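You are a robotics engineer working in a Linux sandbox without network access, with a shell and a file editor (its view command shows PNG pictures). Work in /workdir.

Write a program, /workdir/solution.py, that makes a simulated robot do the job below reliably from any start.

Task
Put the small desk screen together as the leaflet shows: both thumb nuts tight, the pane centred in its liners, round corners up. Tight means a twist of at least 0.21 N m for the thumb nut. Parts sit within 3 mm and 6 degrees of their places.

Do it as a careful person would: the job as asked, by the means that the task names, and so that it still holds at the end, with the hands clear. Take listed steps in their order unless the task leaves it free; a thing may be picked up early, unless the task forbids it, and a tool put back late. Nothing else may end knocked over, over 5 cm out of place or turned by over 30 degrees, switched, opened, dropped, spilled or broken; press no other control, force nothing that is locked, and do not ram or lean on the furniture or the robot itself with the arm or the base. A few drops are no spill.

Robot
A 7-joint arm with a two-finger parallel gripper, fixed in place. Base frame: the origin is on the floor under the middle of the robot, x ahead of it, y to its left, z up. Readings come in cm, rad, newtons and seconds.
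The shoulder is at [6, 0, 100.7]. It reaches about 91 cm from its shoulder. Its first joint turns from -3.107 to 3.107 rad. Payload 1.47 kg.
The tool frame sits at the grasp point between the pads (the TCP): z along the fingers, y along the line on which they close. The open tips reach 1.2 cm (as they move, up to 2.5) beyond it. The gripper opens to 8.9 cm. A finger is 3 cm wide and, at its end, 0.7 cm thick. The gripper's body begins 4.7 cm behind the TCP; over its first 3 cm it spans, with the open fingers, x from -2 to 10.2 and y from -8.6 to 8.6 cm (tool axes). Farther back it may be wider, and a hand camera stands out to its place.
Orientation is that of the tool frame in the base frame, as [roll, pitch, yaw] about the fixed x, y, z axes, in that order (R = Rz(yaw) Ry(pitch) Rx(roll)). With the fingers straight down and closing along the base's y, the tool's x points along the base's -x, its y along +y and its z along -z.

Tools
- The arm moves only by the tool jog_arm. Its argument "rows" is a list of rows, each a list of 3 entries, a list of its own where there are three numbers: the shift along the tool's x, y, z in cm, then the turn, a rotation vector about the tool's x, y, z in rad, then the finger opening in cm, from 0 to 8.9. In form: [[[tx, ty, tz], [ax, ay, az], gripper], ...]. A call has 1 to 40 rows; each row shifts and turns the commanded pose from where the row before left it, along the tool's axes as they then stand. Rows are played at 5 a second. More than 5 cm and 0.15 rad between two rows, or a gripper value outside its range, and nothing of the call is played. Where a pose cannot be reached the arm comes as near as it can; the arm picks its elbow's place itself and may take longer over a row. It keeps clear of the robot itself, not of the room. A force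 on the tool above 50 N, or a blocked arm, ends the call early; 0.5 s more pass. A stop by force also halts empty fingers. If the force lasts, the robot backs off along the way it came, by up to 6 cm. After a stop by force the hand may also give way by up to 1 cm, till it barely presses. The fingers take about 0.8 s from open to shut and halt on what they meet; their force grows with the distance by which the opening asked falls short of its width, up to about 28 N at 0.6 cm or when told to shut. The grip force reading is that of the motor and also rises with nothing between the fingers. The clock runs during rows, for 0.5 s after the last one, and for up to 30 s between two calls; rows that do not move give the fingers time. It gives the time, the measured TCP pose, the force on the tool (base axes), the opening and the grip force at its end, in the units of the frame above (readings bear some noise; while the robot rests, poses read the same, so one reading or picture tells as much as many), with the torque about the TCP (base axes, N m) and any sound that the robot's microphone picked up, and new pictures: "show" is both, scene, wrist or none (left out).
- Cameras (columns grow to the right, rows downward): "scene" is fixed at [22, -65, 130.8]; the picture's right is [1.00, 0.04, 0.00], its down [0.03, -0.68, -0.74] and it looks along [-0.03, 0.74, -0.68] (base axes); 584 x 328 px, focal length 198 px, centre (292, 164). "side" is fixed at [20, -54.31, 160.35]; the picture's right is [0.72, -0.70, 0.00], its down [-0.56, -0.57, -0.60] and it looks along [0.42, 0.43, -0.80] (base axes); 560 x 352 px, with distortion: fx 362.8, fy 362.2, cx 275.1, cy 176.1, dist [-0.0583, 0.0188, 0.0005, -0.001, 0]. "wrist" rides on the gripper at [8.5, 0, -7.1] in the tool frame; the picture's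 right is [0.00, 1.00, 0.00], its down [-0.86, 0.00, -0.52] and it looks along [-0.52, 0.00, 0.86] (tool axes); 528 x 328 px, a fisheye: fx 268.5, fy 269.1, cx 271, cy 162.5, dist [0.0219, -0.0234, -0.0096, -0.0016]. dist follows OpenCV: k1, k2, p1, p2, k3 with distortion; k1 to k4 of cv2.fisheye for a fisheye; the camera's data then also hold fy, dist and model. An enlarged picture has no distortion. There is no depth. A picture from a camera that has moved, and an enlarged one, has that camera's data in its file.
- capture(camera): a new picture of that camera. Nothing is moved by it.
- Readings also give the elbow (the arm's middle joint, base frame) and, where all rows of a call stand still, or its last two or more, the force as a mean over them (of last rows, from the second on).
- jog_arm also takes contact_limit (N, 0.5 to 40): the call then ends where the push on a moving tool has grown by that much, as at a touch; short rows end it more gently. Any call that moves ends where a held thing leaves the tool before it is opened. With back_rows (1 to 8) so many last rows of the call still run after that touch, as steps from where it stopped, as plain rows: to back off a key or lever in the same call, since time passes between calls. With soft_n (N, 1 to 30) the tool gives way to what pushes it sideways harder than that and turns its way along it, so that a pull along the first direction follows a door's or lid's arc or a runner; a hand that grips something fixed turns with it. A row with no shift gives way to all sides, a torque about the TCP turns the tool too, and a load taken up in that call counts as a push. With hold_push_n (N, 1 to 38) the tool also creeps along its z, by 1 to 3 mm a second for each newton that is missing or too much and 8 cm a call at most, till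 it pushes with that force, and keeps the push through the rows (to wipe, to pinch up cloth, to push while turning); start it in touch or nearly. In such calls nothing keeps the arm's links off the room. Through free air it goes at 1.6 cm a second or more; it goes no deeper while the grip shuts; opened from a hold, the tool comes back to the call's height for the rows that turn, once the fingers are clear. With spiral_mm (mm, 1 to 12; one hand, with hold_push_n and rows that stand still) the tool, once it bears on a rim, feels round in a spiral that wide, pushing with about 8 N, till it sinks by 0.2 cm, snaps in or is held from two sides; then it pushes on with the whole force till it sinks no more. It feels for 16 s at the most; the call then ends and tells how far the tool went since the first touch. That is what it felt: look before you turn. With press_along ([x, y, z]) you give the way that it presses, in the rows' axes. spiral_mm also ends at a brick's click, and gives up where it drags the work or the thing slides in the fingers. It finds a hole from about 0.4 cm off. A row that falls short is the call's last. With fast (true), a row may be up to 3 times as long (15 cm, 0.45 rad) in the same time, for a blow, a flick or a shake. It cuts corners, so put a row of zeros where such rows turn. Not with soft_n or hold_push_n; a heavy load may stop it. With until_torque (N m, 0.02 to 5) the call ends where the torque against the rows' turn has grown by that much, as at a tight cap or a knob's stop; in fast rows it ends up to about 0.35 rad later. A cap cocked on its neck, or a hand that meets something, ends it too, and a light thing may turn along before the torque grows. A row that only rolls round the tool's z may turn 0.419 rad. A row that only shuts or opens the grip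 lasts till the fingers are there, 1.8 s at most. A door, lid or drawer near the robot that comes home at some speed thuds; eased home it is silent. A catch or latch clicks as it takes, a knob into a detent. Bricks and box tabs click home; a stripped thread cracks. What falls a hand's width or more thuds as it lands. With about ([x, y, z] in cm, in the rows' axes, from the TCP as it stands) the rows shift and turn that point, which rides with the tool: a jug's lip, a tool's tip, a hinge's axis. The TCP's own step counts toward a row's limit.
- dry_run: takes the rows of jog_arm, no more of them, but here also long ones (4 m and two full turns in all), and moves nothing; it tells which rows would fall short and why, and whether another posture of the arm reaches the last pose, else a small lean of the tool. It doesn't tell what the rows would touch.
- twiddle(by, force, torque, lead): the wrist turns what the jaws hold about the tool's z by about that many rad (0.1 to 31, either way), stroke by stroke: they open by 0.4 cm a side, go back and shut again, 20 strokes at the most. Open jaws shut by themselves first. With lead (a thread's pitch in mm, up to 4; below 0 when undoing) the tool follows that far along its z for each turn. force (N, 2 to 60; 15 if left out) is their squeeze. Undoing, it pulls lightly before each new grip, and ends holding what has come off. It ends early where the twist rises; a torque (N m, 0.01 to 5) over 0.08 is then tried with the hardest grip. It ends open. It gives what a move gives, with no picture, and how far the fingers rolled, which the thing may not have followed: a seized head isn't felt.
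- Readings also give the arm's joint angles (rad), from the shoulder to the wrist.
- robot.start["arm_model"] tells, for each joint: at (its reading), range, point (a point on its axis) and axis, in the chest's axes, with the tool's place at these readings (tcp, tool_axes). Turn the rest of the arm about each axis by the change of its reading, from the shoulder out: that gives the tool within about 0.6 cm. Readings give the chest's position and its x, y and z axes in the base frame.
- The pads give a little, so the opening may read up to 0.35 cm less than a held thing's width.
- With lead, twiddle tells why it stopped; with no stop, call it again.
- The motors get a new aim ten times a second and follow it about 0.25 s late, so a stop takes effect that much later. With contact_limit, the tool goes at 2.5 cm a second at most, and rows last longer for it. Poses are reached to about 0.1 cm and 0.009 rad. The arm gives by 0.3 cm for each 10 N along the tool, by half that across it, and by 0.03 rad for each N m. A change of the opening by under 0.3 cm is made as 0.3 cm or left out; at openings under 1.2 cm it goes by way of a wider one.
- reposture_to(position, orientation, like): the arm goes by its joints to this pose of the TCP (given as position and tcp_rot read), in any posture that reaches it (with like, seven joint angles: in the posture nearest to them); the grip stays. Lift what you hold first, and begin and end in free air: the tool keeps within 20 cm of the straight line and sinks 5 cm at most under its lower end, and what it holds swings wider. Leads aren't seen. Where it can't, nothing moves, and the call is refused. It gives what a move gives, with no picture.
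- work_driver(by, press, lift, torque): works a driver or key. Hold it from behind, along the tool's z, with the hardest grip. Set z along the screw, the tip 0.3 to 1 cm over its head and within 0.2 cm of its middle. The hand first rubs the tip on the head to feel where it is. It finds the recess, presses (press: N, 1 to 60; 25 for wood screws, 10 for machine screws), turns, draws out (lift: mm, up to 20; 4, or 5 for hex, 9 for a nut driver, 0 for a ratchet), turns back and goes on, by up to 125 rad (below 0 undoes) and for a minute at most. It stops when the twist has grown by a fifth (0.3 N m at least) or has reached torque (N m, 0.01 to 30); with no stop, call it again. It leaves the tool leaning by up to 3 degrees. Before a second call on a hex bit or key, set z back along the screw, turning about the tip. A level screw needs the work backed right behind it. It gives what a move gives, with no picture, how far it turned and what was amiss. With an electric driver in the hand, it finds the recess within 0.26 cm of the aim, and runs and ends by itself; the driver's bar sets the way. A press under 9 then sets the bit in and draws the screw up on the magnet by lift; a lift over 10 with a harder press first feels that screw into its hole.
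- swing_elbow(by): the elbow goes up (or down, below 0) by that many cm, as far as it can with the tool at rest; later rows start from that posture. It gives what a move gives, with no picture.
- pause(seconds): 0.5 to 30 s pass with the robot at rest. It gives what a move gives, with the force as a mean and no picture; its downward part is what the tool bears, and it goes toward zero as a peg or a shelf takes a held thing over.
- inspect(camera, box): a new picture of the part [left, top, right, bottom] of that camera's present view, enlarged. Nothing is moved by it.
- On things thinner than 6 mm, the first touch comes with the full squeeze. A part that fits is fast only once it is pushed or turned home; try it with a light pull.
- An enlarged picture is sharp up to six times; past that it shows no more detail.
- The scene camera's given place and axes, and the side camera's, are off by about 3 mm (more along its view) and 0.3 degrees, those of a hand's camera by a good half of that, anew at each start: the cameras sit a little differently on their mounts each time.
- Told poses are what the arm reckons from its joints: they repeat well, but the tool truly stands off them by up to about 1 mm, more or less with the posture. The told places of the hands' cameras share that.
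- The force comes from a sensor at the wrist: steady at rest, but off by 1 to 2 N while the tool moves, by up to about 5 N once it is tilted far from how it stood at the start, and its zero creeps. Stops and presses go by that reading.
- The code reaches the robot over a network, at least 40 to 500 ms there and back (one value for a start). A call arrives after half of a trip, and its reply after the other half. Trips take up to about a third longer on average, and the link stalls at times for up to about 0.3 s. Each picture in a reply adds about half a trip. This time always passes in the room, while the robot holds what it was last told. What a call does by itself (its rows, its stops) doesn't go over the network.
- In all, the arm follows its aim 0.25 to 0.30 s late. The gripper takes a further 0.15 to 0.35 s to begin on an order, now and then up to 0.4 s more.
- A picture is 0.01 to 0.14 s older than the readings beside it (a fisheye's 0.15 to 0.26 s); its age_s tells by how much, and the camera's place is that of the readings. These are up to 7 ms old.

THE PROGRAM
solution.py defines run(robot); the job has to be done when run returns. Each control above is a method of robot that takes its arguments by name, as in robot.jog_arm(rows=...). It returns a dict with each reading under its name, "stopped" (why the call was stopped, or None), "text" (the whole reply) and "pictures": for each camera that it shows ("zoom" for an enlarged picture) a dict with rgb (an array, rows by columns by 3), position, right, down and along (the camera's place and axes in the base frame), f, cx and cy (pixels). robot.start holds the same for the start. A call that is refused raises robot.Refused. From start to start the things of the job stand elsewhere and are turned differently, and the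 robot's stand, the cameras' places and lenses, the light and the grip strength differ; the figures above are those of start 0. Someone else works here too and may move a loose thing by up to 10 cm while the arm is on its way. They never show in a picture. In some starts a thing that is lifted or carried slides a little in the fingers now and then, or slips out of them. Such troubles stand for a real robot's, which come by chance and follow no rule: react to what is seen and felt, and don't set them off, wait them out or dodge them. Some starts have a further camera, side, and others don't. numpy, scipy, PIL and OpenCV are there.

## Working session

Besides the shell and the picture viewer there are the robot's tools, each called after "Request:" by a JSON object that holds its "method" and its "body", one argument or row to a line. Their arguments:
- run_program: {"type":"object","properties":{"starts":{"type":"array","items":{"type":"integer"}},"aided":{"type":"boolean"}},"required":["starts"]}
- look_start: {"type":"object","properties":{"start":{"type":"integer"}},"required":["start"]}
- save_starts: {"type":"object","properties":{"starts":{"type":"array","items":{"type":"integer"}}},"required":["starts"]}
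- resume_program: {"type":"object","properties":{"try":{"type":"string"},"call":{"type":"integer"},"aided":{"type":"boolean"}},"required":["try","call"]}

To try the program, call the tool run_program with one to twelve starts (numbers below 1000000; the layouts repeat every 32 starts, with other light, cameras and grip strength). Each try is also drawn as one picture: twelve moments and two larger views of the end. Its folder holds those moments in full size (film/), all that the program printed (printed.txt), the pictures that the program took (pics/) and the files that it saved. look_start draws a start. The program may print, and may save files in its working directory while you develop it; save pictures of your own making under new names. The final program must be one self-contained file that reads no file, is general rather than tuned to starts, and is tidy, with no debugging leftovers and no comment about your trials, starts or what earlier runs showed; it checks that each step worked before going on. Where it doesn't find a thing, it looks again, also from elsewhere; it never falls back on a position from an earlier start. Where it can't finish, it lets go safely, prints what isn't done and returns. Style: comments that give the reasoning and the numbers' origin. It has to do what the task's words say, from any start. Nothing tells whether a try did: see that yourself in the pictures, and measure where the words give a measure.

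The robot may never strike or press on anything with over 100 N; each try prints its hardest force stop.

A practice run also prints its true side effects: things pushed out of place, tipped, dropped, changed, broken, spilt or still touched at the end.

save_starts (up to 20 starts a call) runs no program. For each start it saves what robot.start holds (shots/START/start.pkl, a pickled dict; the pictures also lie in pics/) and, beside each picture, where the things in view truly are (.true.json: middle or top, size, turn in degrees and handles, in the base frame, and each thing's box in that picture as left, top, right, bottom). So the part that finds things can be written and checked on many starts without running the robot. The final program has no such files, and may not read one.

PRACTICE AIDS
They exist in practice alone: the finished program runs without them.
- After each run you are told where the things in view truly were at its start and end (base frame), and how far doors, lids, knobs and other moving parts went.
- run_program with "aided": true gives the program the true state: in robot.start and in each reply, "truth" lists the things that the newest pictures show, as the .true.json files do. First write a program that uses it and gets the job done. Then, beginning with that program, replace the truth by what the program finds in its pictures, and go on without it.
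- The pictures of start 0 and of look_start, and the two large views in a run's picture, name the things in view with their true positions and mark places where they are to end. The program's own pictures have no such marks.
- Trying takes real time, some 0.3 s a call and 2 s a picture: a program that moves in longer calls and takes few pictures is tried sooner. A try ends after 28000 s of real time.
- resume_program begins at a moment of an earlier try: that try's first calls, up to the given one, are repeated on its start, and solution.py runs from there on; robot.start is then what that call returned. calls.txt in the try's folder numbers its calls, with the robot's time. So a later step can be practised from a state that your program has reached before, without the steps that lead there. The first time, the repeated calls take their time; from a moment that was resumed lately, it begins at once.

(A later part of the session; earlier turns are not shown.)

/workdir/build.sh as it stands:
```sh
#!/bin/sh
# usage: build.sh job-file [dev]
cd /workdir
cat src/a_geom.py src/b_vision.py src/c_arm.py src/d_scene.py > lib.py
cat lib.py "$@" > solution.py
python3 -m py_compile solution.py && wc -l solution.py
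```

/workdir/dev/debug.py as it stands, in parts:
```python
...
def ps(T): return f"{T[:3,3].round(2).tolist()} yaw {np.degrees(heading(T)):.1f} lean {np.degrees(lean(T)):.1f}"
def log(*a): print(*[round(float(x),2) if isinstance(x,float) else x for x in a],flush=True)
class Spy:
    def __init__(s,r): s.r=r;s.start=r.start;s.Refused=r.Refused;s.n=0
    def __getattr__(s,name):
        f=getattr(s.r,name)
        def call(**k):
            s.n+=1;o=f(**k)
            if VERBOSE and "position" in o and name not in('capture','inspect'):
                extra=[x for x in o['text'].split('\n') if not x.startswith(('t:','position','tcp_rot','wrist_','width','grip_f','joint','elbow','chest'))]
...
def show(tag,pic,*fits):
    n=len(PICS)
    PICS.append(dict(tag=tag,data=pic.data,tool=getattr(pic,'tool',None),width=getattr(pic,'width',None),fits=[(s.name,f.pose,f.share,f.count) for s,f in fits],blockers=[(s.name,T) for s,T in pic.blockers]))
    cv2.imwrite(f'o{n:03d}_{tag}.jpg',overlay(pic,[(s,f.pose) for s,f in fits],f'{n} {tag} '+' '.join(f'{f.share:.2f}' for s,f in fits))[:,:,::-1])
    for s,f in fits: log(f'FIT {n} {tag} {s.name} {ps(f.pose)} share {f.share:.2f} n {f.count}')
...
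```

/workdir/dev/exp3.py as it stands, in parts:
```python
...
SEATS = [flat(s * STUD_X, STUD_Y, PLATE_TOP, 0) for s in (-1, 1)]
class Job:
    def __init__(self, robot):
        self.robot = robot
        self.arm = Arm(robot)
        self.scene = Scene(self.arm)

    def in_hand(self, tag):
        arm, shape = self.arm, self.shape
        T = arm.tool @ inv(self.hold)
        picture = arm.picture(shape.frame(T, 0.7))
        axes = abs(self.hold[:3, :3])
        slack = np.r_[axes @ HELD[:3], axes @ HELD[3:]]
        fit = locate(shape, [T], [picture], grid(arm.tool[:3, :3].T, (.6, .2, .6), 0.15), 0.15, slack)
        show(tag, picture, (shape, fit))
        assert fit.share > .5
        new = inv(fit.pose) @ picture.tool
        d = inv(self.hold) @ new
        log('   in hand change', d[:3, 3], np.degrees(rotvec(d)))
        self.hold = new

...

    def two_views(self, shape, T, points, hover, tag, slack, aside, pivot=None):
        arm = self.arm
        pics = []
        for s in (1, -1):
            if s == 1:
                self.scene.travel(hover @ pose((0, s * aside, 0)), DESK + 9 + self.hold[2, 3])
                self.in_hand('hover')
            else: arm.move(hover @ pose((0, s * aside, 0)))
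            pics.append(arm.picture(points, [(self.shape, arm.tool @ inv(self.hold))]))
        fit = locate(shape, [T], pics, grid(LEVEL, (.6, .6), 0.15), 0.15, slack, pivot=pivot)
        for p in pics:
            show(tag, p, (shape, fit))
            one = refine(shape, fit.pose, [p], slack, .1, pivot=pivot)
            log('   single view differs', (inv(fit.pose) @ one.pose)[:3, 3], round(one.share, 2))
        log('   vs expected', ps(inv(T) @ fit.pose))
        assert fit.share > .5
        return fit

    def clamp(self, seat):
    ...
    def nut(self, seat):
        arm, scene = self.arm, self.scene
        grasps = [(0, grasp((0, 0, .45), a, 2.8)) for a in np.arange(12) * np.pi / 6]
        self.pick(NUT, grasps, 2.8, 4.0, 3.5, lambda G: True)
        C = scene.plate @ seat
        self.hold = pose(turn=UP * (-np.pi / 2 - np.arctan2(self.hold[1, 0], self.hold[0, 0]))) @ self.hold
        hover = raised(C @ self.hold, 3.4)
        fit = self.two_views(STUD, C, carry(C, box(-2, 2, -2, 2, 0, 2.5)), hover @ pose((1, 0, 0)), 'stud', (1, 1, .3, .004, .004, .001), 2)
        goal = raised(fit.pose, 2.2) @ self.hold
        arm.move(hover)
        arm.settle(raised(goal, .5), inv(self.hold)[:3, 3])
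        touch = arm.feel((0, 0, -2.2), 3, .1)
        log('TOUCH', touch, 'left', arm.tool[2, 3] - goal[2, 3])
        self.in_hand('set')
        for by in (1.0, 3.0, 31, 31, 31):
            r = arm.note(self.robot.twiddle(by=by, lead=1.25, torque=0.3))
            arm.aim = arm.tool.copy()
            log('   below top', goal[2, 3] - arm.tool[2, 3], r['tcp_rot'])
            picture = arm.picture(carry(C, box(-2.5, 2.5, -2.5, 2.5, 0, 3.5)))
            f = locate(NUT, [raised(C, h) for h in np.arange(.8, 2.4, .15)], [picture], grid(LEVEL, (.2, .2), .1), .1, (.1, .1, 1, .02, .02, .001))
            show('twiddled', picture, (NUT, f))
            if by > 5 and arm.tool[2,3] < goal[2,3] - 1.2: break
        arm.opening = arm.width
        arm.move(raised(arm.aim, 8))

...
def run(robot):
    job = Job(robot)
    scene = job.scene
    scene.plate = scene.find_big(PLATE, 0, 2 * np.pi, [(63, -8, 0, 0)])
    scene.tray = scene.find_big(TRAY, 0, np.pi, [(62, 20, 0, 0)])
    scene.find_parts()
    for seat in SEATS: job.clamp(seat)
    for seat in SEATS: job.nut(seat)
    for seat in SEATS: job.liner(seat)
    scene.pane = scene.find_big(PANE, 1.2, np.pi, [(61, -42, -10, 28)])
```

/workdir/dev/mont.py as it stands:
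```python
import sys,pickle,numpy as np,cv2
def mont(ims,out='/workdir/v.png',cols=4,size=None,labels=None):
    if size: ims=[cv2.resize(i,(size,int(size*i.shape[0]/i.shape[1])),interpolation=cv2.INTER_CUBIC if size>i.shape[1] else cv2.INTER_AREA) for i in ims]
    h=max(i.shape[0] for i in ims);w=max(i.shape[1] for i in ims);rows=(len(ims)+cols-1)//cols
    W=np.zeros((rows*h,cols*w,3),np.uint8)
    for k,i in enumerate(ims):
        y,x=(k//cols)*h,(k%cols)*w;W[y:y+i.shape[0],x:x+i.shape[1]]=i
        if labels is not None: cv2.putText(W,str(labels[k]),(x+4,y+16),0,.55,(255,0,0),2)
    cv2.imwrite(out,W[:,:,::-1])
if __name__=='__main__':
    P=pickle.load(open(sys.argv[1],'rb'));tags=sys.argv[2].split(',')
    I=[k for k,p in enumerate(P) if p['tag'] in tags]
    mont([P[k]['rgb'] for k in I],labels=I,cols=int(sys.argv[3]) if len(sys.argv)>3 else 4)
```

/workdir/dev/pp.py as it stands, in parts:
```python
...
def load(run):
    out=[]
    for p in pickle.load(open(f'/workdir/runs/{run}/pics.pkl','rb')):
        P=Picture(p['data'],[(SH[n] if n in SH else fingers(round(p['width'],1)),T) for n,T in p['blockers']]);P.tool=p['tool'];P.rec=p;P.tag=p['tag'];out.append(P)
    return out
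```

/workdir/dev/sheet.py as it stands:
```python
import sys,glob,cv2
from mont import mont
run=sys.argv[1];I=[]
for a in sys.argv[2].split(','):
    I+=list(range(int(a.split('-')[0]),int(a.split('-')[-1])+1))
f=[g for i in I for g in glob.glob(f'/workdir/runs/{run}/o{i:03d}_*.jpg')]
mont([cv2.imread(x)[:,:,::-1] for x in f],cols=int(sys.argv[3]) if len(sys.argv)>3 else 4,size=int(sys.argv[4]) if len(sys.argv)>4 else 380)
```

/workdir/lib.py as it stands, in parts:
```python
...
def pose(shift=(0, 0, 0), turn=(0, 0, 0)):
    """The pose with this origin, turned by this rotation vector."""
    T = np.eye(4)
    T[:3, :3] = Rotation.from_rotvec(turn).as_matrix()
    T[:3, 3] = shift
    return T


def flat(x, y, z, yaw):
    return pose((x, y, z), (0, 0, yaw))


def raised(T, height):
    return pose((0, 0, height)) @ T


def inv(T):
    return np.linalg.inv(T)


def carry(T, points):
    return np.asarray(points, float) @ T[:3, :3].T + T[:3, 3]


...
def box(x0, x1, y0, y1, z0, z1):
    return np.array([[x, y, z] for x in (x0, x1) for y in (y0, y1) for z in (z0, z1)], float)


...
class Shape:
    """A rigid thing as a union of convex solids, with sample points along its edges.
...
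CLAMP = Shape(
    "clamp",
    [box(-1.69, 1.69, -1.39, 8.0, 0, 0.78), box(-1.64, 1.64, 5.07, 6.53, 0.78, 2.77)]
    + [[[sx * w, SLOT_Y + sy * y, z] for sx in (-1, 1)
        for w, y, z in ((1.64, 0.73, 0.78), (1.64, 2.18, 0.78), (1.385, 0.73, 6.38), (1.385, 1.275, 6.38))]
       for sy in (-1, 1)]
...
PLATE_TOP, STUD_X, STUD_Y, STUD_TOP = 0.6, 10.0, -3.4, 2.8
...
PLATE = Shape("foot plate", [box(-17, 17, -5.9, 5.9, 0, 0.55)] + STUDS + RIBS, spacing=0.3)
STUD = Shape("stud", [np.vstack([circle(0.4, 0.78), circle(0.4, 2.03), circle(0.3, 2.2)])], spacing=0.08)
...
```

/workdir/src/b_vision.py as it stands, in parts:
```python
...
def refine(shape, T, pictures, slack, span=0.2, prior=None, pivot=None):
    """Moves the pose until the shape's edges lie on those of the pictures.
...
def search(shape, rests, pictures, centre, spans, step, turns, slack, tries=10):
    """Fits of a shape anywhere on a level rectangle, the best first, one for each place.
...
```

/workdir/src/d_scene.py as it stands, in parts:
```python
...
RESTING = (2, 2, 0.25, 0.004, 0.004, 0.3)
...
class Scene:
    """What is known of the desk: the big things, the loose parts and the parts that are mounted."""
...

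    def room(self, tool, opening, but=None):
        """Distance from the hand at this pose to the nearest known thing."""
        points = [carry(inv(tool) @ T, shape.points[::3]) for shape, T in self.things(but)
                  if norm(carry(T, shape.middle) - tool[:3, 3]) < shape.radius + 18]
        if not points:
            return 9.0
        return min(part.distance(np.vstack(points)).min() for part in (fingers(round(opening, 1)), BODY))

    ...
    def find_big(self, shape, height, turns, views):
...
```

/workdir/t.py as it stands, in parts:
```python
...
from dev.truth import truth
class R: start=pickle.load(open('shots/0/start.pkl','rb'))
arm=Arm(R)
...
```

View /workdir/v.png

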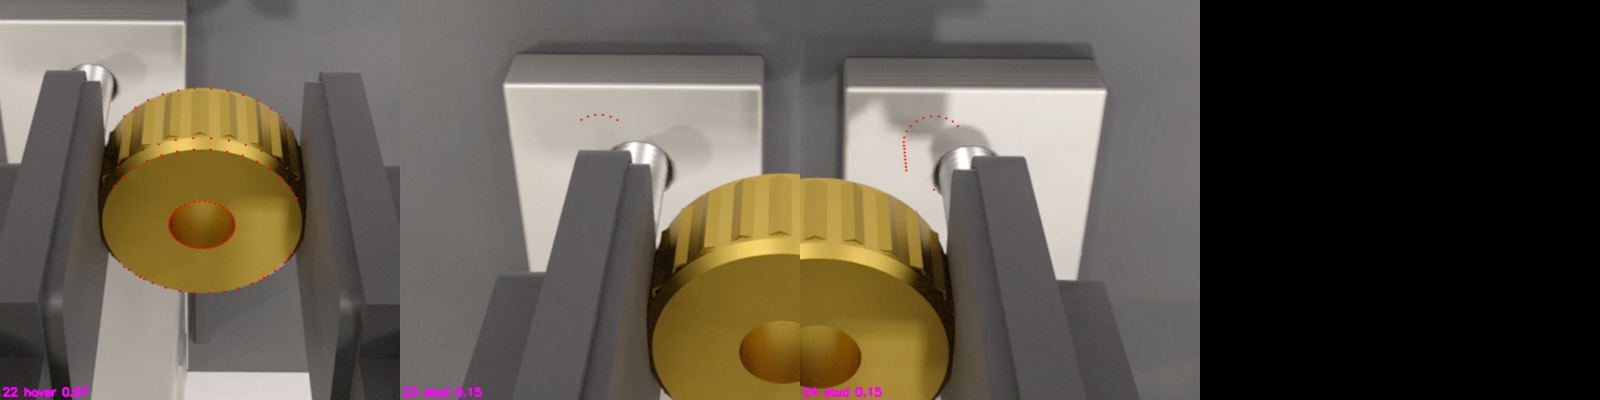

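```bash
cd /workdir; python3 - <<'E'
import pickle
st=pickle.load(open('shots/0/start.pkl','rb'))
s=open('dev/debug.py').read()
s=s.replace("    def __init__(s,r): s.r=r;s.start=r.start;s.Refused=r.Refused;s.n=0\n",f"""    def __init__(s,r):
        s.r=r;s.start=r.start;s.Refused=r.Refused;s.n=0
        if 'arm_model' not in r.start or 'wrist' not in r.start.get('pictures',{{}}):
            s.start=dict(r.start);s.start.update(r.pause(seconds=.5));s.start['pictures']=r.capture(camera='wrist')['pictures']
            s.start['arm_model']={ {k:(v.tolist() if hasattr(v,'tolist') else v) for k,v in st['arm_model'].items()} }
""")
open('dev/debug.py','w').write(s)
s=open('dev/exp3.py').read()
s=s.replace("""        hover = raised(C @ self.hold, 3.4)
        fit = self.two_views(STUD, C, carry(C, box(-2, 2, -2, 2, 0, 2.5)), hover @ pose((1, 0, 0)), 'stud', (1, 1, .3, .004, .004, .001), 2)
        goal = raised(fit.pose, 2.2) @ self.hold
""","""        hover = raised(C @ self.hold, 6.2)
        fit = self.two_views(PLATE, scene.plate, carry(C, box(-4, 4, -3.5, 2, 0, 2.5)), hover, 'stud', (1, 1, .3, .004, .004, .01), 3, seat[:3, 3] + (0, 0, 2), [(CLAMP, C)])
        C = fit.pose @ seat
        f = refine(STUD, C, self.pics, (.1, .1, .1, .004, .004, .001), .1)
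        show('stud', self.pics[0], (STUD, f))
        log('stud vs plate', ps(inv(C) @ f.pose))
        goal = raised(C, 2.2) @ self.hold
""")
s=s.replace("slack, aside, pivot=None):","slack, aside, pivot=None, blockers=()):").replace("[(self.shape, arm.tool @ inv(self.hold))]))","[(self.shape, arm.tool @ inv(self.hold)), *blockers]))").replace("        pics = []\n","        pics = self.pics = []\n")
s=s.replace("    for seat in SEATS: job.clamp(seat)\n","    scene.mounted = [(CLAMP, s) for s in SEATS]\n")
open('dev/exp3.py','w').write(s)
E
./build.sh dev/exp3.py dev/debug.py; sed -n 56,64p runs/011_start2/calls.txt
```

```text
901 solution.py
56 99.7 s jog_arm
57 101.0 s jog_arm
58 105.0 s jog_arm
59 106.6 s jog_arm
60 107.9 s jog_arm
61 108.2 s inspect
62 109.8 s jog_arm
63 113.3 s jog_arm
64 114.7 s jog_arm
```

Request:
{"method": "resume_program", "body": {
  "try": "011_start2",
  "call": 61,
  "aided": true
}}

```text
start 2: the program ran to its end; ended at 155 s after 29 calls; force stops 1, the hardest at 60 N; side effects: screen clamp0 is still touched; screen nut0 is still touched; picture: runs/012_start2/film.png
truly, at the start (base frame, cm): screen foot plate middle [58.7, -11.1, 76.5], turned -81.0 degrees; screen clamp middle [66.1, 31.5, 78.6], turned -83.0 degrees; clamp liner middle [56.0, 33.6, 77.6], turned -77.0 degrees; screen clamp middle [66.2, 22.5, 78.6], turned -94.0 degrees; clamp liner middle [56.1, 28.6, 77.6], turned -109.0 degrees; frosted pane middle [61.2, -40.3, 84.7], turned -1.0 degrees; thumb nut middle [56.2, 23.1, 76.2], turned -89.0 degrees; thumb nut middle [56.3, 17.9, 76.2], turned -89.0 degrees; parts tray middle [62.7, 25.7, 75.5], turned -89.0 degrees
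truly, at the end (base frame, cm): screen foot plate middle [58.3, -9.7, 76.5], turned -79.0 degrees; screen clamp middle [60.1, -19.5, 79.0], turned -79.0 degrees; clamp liner middle [56.0, 33.6, 77.6], turned -77.0 degrees; screen clamp middle [56.5, 0.1, 79.0], turned -79.0 degrees; clamp liner middle [56.1, 28.6, 77.6], turned -109.0 degrees; frosted pane middle [61.2, -40.3, 84.7], turned -1.0 degrees; thumb nut middle [64.6, -21.0, 82.7], turned -143.0 degrees; thumb nut middle [56.3, 17.9, 76.2], turned -89.0 degrees; pane stand middle [61.2, -40.3, 77.2], turned -91.0 degrees; leaflet middle [87.0, -4.5, 88.3], turned -90.0 degrees; spray bottle middle [96.4, -38.1, 85.0], turned -71.0 degrees; spray head middle [96.6, -38.6, 88.4], turned -71.0 degrees; spray trigger middle [97.6, -41.5, 96.0], turned to -0.0 degrees (shut 0.0, open 19.0)
truly, parts that move: spray trigger turns from 0 (shut) to 19 (open) degrees: -0 at the start, -0 to -0 on the way, -0 at the end
```

```bash
cd /workdir; cut -c1-250 runs/012_start2/log.txt | tail -n +9 | grep -v '^ *File\|~~~'; tail -8 runs/012_start2/calls.txt
```

```text
room 1.5 lean 0.0
FIT 5 thumb nut thumb nut [56.32, 23.15, 75.3] yaw -0.0 lean 0.1 share 0.95 n 185
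  #13 jog_ n=7 {'contact_limit': 8} t=139.0 p=[56.29, 23.12, 78.25] F=[0.2, 0.4, 0.5] T=[-0.07, 0.03, -0.01] w=4.01 g=0.1 q3,7=0.6,-0.3 
FIT 6 down thumb nut [56.43, 23.13, 75.35] yaw -0.0 lean 0.4 share 0.99 n 134
   in hand change [0.01 0.07 0.03] [ 0.14 -0.29 -0.  ]
FIT 7 up thumb nut [56.41, 23.09, 76.31] yaw -0.0 lean 0.2 share 0.99 n 134
   in hand change [ 0.01  0.   -0.02] [0.05 0.18 0.01]
FIT 8 hover thumb nut [64.57, -23.66, 81.87] yaw 99.3 lean 0.2 share 0.98 n 133
   in hand change [-0.01  0.    0.01] [ 0.09 -0.3  -0.04]
FIT 9 stud foot plate [58.94, -11.64, 74.88] yaw 99.4 lean 0.1 share 0.51 n 212
   single view differs [ 0.08  0.11 -0.31] 0.63
FIT 10 stud foot plate [58.94, -11.64, 74.88] yaw 99.4 lean 0.1 share 0.51 n 212
   single view differs [-0.01  0.05  0.03] 0.43
   vs expected [-0.38, 0.19, -0.12] yaw 0.1 lean 0.1
FIT 11 stud stud [63.94, -21.01, 75.46] yaw 99.4 lean 0.1 share 0.11 n 114
stud vs plate [-0.05, -0.01, -0.01] yaw 0.0 lean 0.0
  #27 jog_ n=2  t=155.3 p=[64.64, -20.96, 84.72] F=[-1.1, 0.7, 2.1] T=[0.01, 0.1, 0.0] w=2.79 g=27.7 q3,7=0.3,-0.4 ['stops so far: 1, the hardest at 60 N', 'stopped in row 2: the force on the tool passed its limit at 60 N (the readings are from after
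Traceback (most recent call last):
<run_path>.Trouble: a move was stopped: stopped in row 2: the force on the tool passed its limit at 60 N (the readings are from after the stop); the commanded pose is now the measured one
83 148.9 s jog_arm
84 150.1 s jog_arm
85 150.3 s inspect
86 150.7 s inspect
87 152.2 s jog_arm
88 152.4 s inspect
89 154.0 s jog_arm
90 155.3 s jog_arm
```

View /workdir/runs/012_start2/film.png

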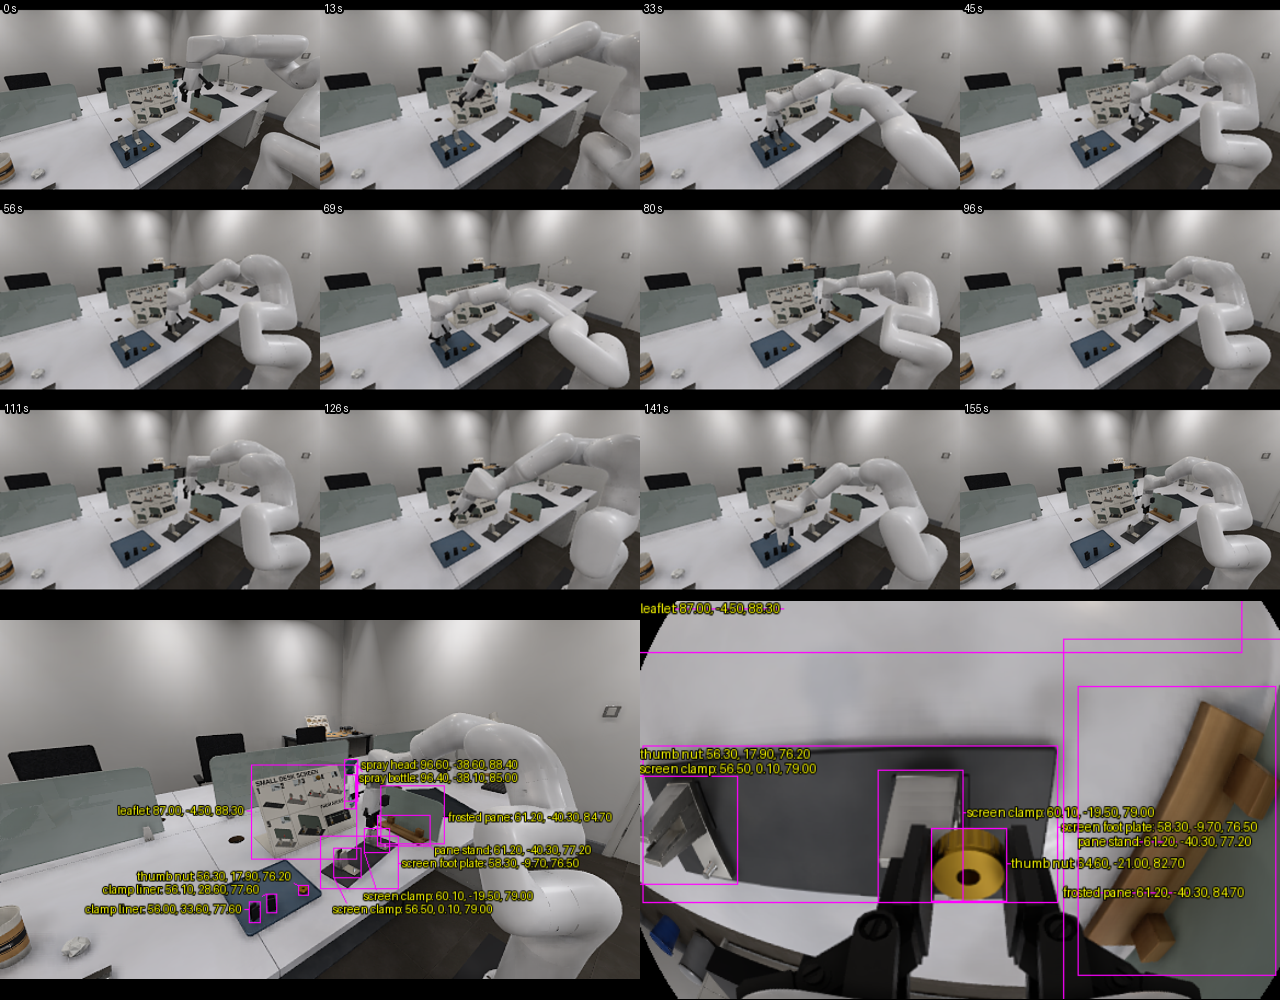

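```bash
cd /workdir; python3 - <<'E'
s=open('src/d_scene.py').read()
s=s.replace('''    def room(self''','''    def assembly(self):
        """The plate with what is mounted on it, as one shape."""
        solids = [carry(T, solid) for shape, T in self.mounted for solid in shape.solids]
        return Shape(PLATE.name, PLATE.solids + solids, spacing=0.3)

    def room(self''')
open('src/d_scene.py','w').write(s)
s=open('dev/exp3.py').read()
s=s.replace("    scene.mounted = [(CLAMP, s) for s in SEATS]\n","").replace("    scene.plate = scene.find_big(PLATE,","    scene.mounted = [(CLAMP, s) for s in SEATS]\n    scene.plate = scene.find_big(scene.assembly(),")
s=s.replace("assert fit.share > .5\n        return","assert fit.share > .65\n        return")
open('dev/exp3.py','w').write(s)
E
./build.sh dev/exp3.py dev/debug.py; python3 -c "
from dev.pp import *
import time
P=load('012_start2');t=time.time()
class S: mounted=[(CLAMP,flat(s * STUD_X, STUD_Y, PLATE_TOP, 0)) for s in (-1, 1)]
A=Scene.assembly(S);print(time.time()-t)
for f in search(A,[np.eye(4)],P[:1],np.array([63,-8,75]),(22,40),1.5,2*np.pi,RESTING,5): print(ps(f.pose),f.share,f.count)
print(time.time()-t)"
```

```text
906 solution.py
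0.12938308715820312
[59.08, -11.22, 75.03] yaw -80.7 lean 0.0 0.9094304388422035 1071
[56.22, -26.63, 75.01] yaw 17.0 lean 0.0 0.3449137609555134 802
[62.32, 19.44, 74.99] yaw 1.9 lean 0.0 0.25388026607538805 902
5.018394470214844
```

Request:
{"method": "resume_program", "body": {
  "try": "011_start2",
  "call": 61,
  "aided": true
}}

```text
start 2: the program ran to its end; ended at 670 s after 143 calls; force stops 0; side effects: none; picture: runs/013_start2/film.png
truly, at the start (base frame, cm): screen foot plate middle [58.7, -11.1, 76.5], turned -81.0 degrees; screen clamp middle [66.1, 31.5, 78.6], turned -83.0 degrees; clamp liner middle [56.0, 33.6, 77.6], turned -77.0 degrees; screen clamp middle [66.2, 22.5, 78.6], turned -94.0 degrees; clamp liner middle [56.1, 28.6, 77.6], turned -109.0 degrees; frosted pane middle [61.2, -40.3, 84.7], turned -1.0 degrees; thumb nut middle [56.2, 23.1, 76.2], turned -89.0 degrees; thumb nut middle [56.3, 17.9, 76.2], turned -89.0 degrees; parts tray middle [62.7, 25.7, 75.5], turned -89.0 degrees
truly, at the end (base frame, cm): screen foot plate middle [58.6, -11.2, 76.5], turned -81.0 degrees; screen clamp middle [60.1, -21.1, 79.0], turned -81.0 degrees; clamp liner middle [59.4, -0.9, 80.8], turned -81.0 degrees; screen clamp middle [56.9, -1.3, 79.0], turned -81.0 degrees; clamp liner middle [62.6, -20.7, 80.8], turned 99.0 degrees; frosted pane middle [61.2, -40.3, 84.7], turned -1.0 degrees; thumb nut middle [53.6, -1.8, 77.4], turned -34.0 degrees; thumb nut middle [56.8, -21.6, 77.4], turned 69.0 degrees; spray head middle [96.6, -38.6, 88.4], turned -71.0 degrees; spray trigger middle [97.6, -41.5, 96.0], turned to -0.0 degrees (shut 0.0, open 19.0); spray nozzle middle [98.3, -43.7, 99.5], turned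 to 0.0 degrees (shut 0.0, open 90.0); leaflet middle [87.0, -4.5, 88.3], turned -90.0 degrees; spray bottle middle [96.4, -38.1, 85.0], turned -71.0 degrees; pane stand middle [61.2, -40.3, 77.2], turned -91.0 degrees
truly, parts that move: spray trigger turns from 0 (shut) to 19 (open) degrees: -0 at the start, -0 to -0 on the way, -0 at the end; spray nozzle turns from 0 (shut) to 90 (open) degrees: 0 at the start, 0 to 0 on the way, 0 at the end
```

```bash
cd /workdir; sed 's/the force on the tool changed by as much.*got/contact/; s/q3,7=/q/' runs/013_start2/log.txt | cut -c1-420 | tail -n +16 | grep -v '^ *File\|~~~\|single view\|in hand ch\| down \| up '
```

```text
FIT 8 hover thumb nut [53.54, 1.09, 81.72] yaw -80.6 lean 0.3 share 0.93 n 137
FIT 9 stud foot plate [58.63, -11.15, 75.09] yaw -80.7 lean 0.1 share 0.79 n 228
FIT 10 stud foot plate [58.63, -11.15, 75.09] yaw -80.7 lean 0.1 share 0.79 n 228
   vs expected [-0.1, -0.43, 0.06] yaw -0.0 lean 0.1
FIT 11 stud stud [53.56, -1.86, 75.73] yaw -80.7 lean 0.1 share 0.91 n 128
stud vs plate [0.02, -0.1, 0.06] yaw -0.0 lean 0.1
  #29 jog_ n=22 {'contact_limit': 3} t=161.8 p=[53.68, -1.73, 80.85] F=[0.0, 0.1, 0.2] T=[-0.04, 0.04, -0.01] w=2.79 g=27.6 q1.0,-2.9 ["stopped in row 6: contact"]
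TOUCH True left 0.02
FIT 12 set thumb nut [53.68, -1.82, 77.85] yaw -80.7 lean 0.1 share 0.96 n 137
  #31 twid n=0 {'by': 1.0, 'lead': 1.25, 'torque': 0.3} t=168.5 p=[53.71, -1.7, 80.86] F=[0.1, 0.3, 0.1] T=[-0.04, 0.01, -0.02] w=4.2 g=0.1 q0.8,-2.0 ['mean force: [0.12, 0.27, 0.19]', 'fingers rolled: 0.995', 'strokes: 1']
   below top -0.03 [3.138, 0.019, 2.304]
FIT 13 twiddled thumb nut [53.69, -1.77, 77.24] yaw -80.7 lean 0.3 share 0.97 n 181
  #33 twid n=0 {'by': 3.0, 'lead': 1.25, 'torque': 0.3} t=178.0 p=[53.72, -1.77, 80.8] F=[-0.2, 0.4, -0.3] T=[-0.05, -0.03, 0.0] w=4.2 g=0.2 q0.2,0.7 ['mean force: [0.19, 0.27, -0.02]', 'fingers rolled: 3.002', 'strokes: 2']
   below top 0.03 [3.138, -0.021, -0.698]
FIT 14 twiddled thumb nut [53.82, -1.95, 77.2] yaw -80.7 lean 0.3 share 0.96 n 182
  #35 twid n=0 {'by': 31, 'lead': 1.25, 'torque': 0.3} t=243.9 p=[53.68, -1.76, 80.4] F=[0.2, 0.0, 0.1] T=[0.01, 0.04, 0.0] w=4.16 g=0.0 q-0.4,2.7 ['mean force: [0.28, -0.04, -0.03]', 'fingers rolled: 17.802', 'strokes: 7']
   below top 0.43 [-3.131, 0.003, -2.796]
FIT 15 twiddled thumb nut [53.6, -1.89, 76.89] yaw -80.7 lean 0.7 share 0.95 n 181
  #37 twid n=0 {'by': 31, 'lead': 1.25, 'torque': 0.3} t=307.4 p=[53.7, -1.8, 80.18] F=[0.1, 0.0, -0.2] T=[-0.01, 0.01, 0.0] w=4.12 g=0.0 q-0.9,3.1 ['mean force: [0.09, 0.1, -0.24]', 'fingers rolled: 16.406', 'strokes: 6']
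   below top 0.65 [-3.133, 0.004, 2.791]
FIT 16 twiddled thumb nut [53.59, -1.83, 76.51] yaw -80.7 lean 0.5 share 0.96 n 181
  #39 twid n=0 {'by': 31, 'lead': 1.25, 'torque': 0.3} t=330.6 p=[53.73, -1.83, 80.19] F=[0.2, 0.3, -0.2] T=[-0.02, 0.03, 0.01] w=4.16 g=0.1 q-0.3,0.2 ['mean force: [0.25, 0.4, -0.18]', 'fingers rolled: 0.698', 'strokes: 2', 'stopped: the twist at the wrist rose to the torque asked for']
   below top 0.64 [3.135, -0.012, -0.333]
FIT 17 twiddled thumb nut [53.85, -1.94, 76.52] yaw -80.7 lean 0.4 share 0.92 n 182
room 3.38 lean 0.0
FIT 18 thumb nut thumb nut [56.47, 17.75, 75.36] yaw 1.3 lean 0.1 share 0.94 n 186
  #46 jog_ n=7 {'contact_limit': 8} t=339.6 p=[56.48, 17.73, 78.29] F=[0.3, 0.3, 0.0] T=[-0.04, 0.04, 0.01] w=4.16 g=0.0 q-0.2,0.8 
FIT 21 hover thumb nut [56.79, -18.62, 81.92] yaw -80.7 lean 0.6 share 0.95 n 133
FIT 22 stud foot plate [58.69, -11.1, 75.04] yaw -80.6 lean 0.1 share 0.86 n 232
FIT 23 stud foot plate [58.69, -11.1, 75.04] yaw -80.6 lean 0.1 share 0.86 n 232
   vs expected [-0.14, -0.36, 0.01] yaw 0.0 lean 0.1
FIT 24 stud stud [56.85, -21.58, 75.75] yaw -80.6 lean 0.2 share 0.95 n 128
stud vs plate [0.04, -0.12, 0.13] yaw -0.0 lean 0.1
  #66 jog_ n=22 {'contact_limit': 3} t=367.5 p=[56.83, -21.46, 80.93] F=[0.1, 0.3, 0.0] T=[-0.03, 0.02, 0.01] w=2.79 g=27.6 q-0.7,2.3 ["stopped in row 7: contact"]
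TOUCH True left 0.13
FIT 25 set thumb nut [56.99, -21.49, 77.92] yaw -80.8 lean 0.3 share 0.98 n 133
  #68 twid n=0 {'by': 1.0, 'lead': 1.25, 'torque': 0.3} t=381.2 p=[56.76, -21.58, 80.97] F=[0.1, 0.4, 0.1] T=[-0.05, 0.01, 0.0] w=4.2 g=0.1 q-0.7,2.2 ['mean force: [0.11, 0.41, 0.03]', 'fingers rolled: 0.995', 'strokes: 2']
   below top -0.17 [-3.14, 0.01, -2.915]
FIT 26 twiddled thumb nut [56.89, -21.6, 77.25] yaw -80.6 lean 0.5 share 0.91 n 181
  #70 twid n=0 {'by': 3.0, 'lead': 1.25, 'torque': 0.3} t=405.6 p=[56.99, -21.51, 80.87] F=[0.2, 0.3, -0.3] T=[-0.03, 0.02, 0.0] w=4.2 g=0.1 q-0.6,2.1 ['mean force: [0.1, 0.17, -0.21]', 'fingers rolled: 3.002', 'strokes: 3']
   below top -0.07 [-3.135, 0.005, -2.78]
FIT 27 twiddled thumb nut [56.86, -21.63, 77.19] yaw -80.6 lean 0.6 share 0.90 n 181
  #72 twid n=0 {'by': 31, 'lead': 1.25, 'torque': 0.3} t=468.7 p=[56.94, -21.47, 80.48] F=[0.1, 0.2, 0.0] T=[-0.02, 0.01, 0.0] w=4.2 g=0.2 q-0.8,2.9 ['mean force: [0.15, 0.31, -0.26]', 'fingers rolled: 16.581', 'strokes: 6']
   below top 0.32 [-3.126, -0.007, 2.63]
FIT 28 twiddled thumb nut [56.9, -21.52, 76.87] yaw -80.6 lean 0.4 share 0.93 n 181
  #74 twid n=0 {'by': 31, 'lead': 1.25, 'torque': 0.3} t=531.0 p=[56.97, -21.52, 80.17] F=[0.1, 0.0, -0.2] T=[0.02, 0.02, 0.0] w=4.2 g=0.1 q-0.7,2.9 ['mean force: [0.15, -0.06, -0.23]', 'fingers rolled: 15.708', 'strokes: 6']
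   below top 0.63 [-3.14, -0.007, 2.628]
FIT 29 twiddled thumb nut [56.92, -21.52, 76.56] yaw -80.6 lean 0.3 share 0.93 n 181
  #76 twid n=0 {'by': 31, 'lead': 1.25, 'torque': 0.3} t=556.4 p=[57.0, -21.49, 80.19] F=[0.1, 0.1, -0.3] T=[0.0, 0.01, 0.01] w=4.24 g=0.0 q-0.5,1.6 ['mean force: [0.09, 0.05, -0.37]', 'fingers rolled: 2.286', 'strokes: 3', 'stopped: the twist at the wrist rose to the torque asked for']
   below top 0.61 [3.138, -0.002, -2.225]
FIT 30 twiddled thumb nut [56.91, -21.71, 76.52] yaw -80.6 lean 0.5 share 0.93 n 181
room 1.95 lean 0.0
FIT 31 liner liner [56.03, 33.38, 75.46] yaw 103.3 lean 0.2 share 0.89 n 326
  #83 jog_ n=7 {'contact_limit': 8} t=567.4 p=[56.18, 33.45, 81.72] F=[0.0, 0.1, 0.0] T=[0.0, 0.01, 0.0] w=2.96 g=0.1 q-0.1,1.9 
FIT 34 hover liner [57.3, -1.34, 82.95] yaw -81.0 lean 1.4 share 0.83 n 265
FIT 35 tower clamp [53.72, -1.96, 75.64] yaw -80.7 lean 0.1 share 0.72 n 1349
FIT 36 tower clamp [53.72, -1.96, 75.64] yaw -80.7 lean 0.1 share 0.72 n 1349
   vs expected [0.04, -0.39, 0.02] yaw -0.1 lean 0.1
  #102 jog_ n=28 {'contact_limit': 4} t=589.8 p=[59.34, -1.47, 87.94] F=[0.3, 0.2, 0.5] T=[0.01, 0.02, -0.01] w=1.84 g=28.1 q-0.3,1.3 ["stopped in row 11: contact"]
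TOUCH True left 2.93
  #103 jog_ n=10 {'hold_push_n': 10, 'spiral_mm': 3} t=602.0 p=[59.33, -1.06, 84.9] F=[0.4, -0.3, 0.6] T=[0.01, -0.02, -0.01] w=1.84 g=28.1 q-0.3,1.3 ['mean force: [-0.78, -0.73, 6.6]', 'the tool went since the first touch: [-0.05, 0.39, -3.0]', 'stopped in row 10: it sank and bears again, or is held from two sides; the commanded pose is now the measured one']
SPIRAL left [ 0.01  0.41 -0.11]
FIT 38 set liner [59.51, -1.07, 78.62] yaw -80.0 lean 1.1 share 0.57 n 262
FIT 39 liner_in liner [59.48, -1.05, 78.54] yaw -80.5 lean 0.5 share 0.93 n 168
liner vs home [0.03, 0.04, 0.1] yaw 0.2 lean 0.4
room 9.0 lean 0.0
FIT 40 liner liner [56.02, 28.44, 75.44] yaw 71.2 lean 0.3 share 0.92 n 357
  #112 jog_ n=7 {'contact_limit': 8} t=613.3 p=[56.08, 28.49, 81.65] F=[0.2, 0.1, -0.2] T=[-0.02, 0.02, -0.01] w=3.04 g=0.1 q-0.2,2.3 
FIT 43 hover liner [65.64, -20.22, 83.05] yaw -80.5 lean 0.3 share 0.88 n 295
FIT 44 tower clamp [57.11, -21.39, 75.64] yaw -80.8 lean 0.3 share 0.74 n 1266
FIT 45 tower clamp [57.11, -21.39, 75.64] yaw -80.8 lean 0.3 share 0.74 n 1266
   vs expected [-0.23, -0.18, 0.01] yaw -0.2 lean 0.3
  #133 jog_ n=28 {'contact_limit': 4} t=642.4 p=[62.71, -20.19, 88.23] F=[-0.2, 0.5, -0.5] T=[-0.07, 0.05, 0.0] w=1.84 g=28.2 q0.1,-2.0 ["stopped in row 8: contact"]
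TOUCH True left 3.29
  #134 jog_ n=10 {'hold_push_n': 10, 'spiral_mm': 3} t=657.4 p=[62.59, -20.35, 84.86] F=[-0.4, -1.6, 0.9] T=[-0.09, 0.08, 0.02] w=1.84 g=28.7 q0.1,-2.0 ['mean force: [-1.39, -1.26, 5.85]', 'the tool went since the first touch: [-0.16, -0.05, 0.01]', 'stopped in row 10: it sank and bears again, or is held from two sides; the commanded pose is now the measured one']
SPIRAL left [-0.22 -0.18 -0.08]
FIT 47 set liner [62.74, -20.69, 78.49] yaw -82.1 lean 0.5 share 0.61 n 297
FIT 48 liner_in liner [62.69, -20.55, 78.52] yaw -81.1 lean 0.5 share 0.89 n 214
liner vs home [0.05, -0.15, 0.05] yaw -0.2 lean 0.3
FIT 49 pane pane [61.45, -40.59, 76.05] yaw -0.9 lean 0.2 share 0.82 n 319
```

```bash
cd /workdir; grep -A1 'FIT \(32\|33\|34\|38\|41\|42\|43\|47\) ' runs/013_start2/log.txt | cut -c1-120 | grep -v '^--'; python3 dev/sheet.py 013_start2 31,32,34-39,43,44,46,47 4 400
```

```text
FIT 32 down liner [55.97, 33.58, 75.05] yaw 103.2 lean 3.5 share 0.81 n 265
   in hand change [ 0.51  0.33 -0.39] [ 2.7  -1.88 -0.15]
FIT 33 up liner [55.93, 33.54, 76.08] yaw 103.2 lean 3.8 share 0.86 n 264
   in hand change [0.02 0.01 0.06] [ 0.09 -0.4   0.04]
FIT 34 hover liner [57.3, -1.34, 82.95] yaw -81.0 lean 1.4 share 0.83 n 265
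   in hand change [-0.09 -0.01  0.04] [-0.15  1.38 -0.06]
FIT 38 set liner [59.51, -1.07, 78.62] yaw -80.0 lean 1.1 share 0.57 n 262
   in hand change [-0.26 -0.01  0.28] [-0.4  -0.26  0.52]
FIT 41 down liner [56.12, 28.56, 75.19] yaw 71.2 lean 0.9 share 0.86 n 295
   in hand change [ 0.32  0.07 -0.23] [ 0.07 -0.72 -0.07]
FIT 42 up liner [56.1, 28.55, 76.19] yaw 71.2 lean 0.8 share 0.86 n 296
   in hand change [-0.    0.   -0.02] [ 0.01  0.08 -0.01]
FIT 43 hover liner [65.64, -20.22, 83.05] yaw -80.5 lean 0.3 share 0.88 n 295
   in hand change [ 0.01  0.   -0.  ] [ 0.04 -0.1   0.08]
FIT 47 set liner [62.74, -20.69, 78.49] yaw -82.1 lean 0.5 share 0.61 n 297
   in hand change [-0.08 -0.    0.1 ] [ 0.07  0.03 -0.34]
```

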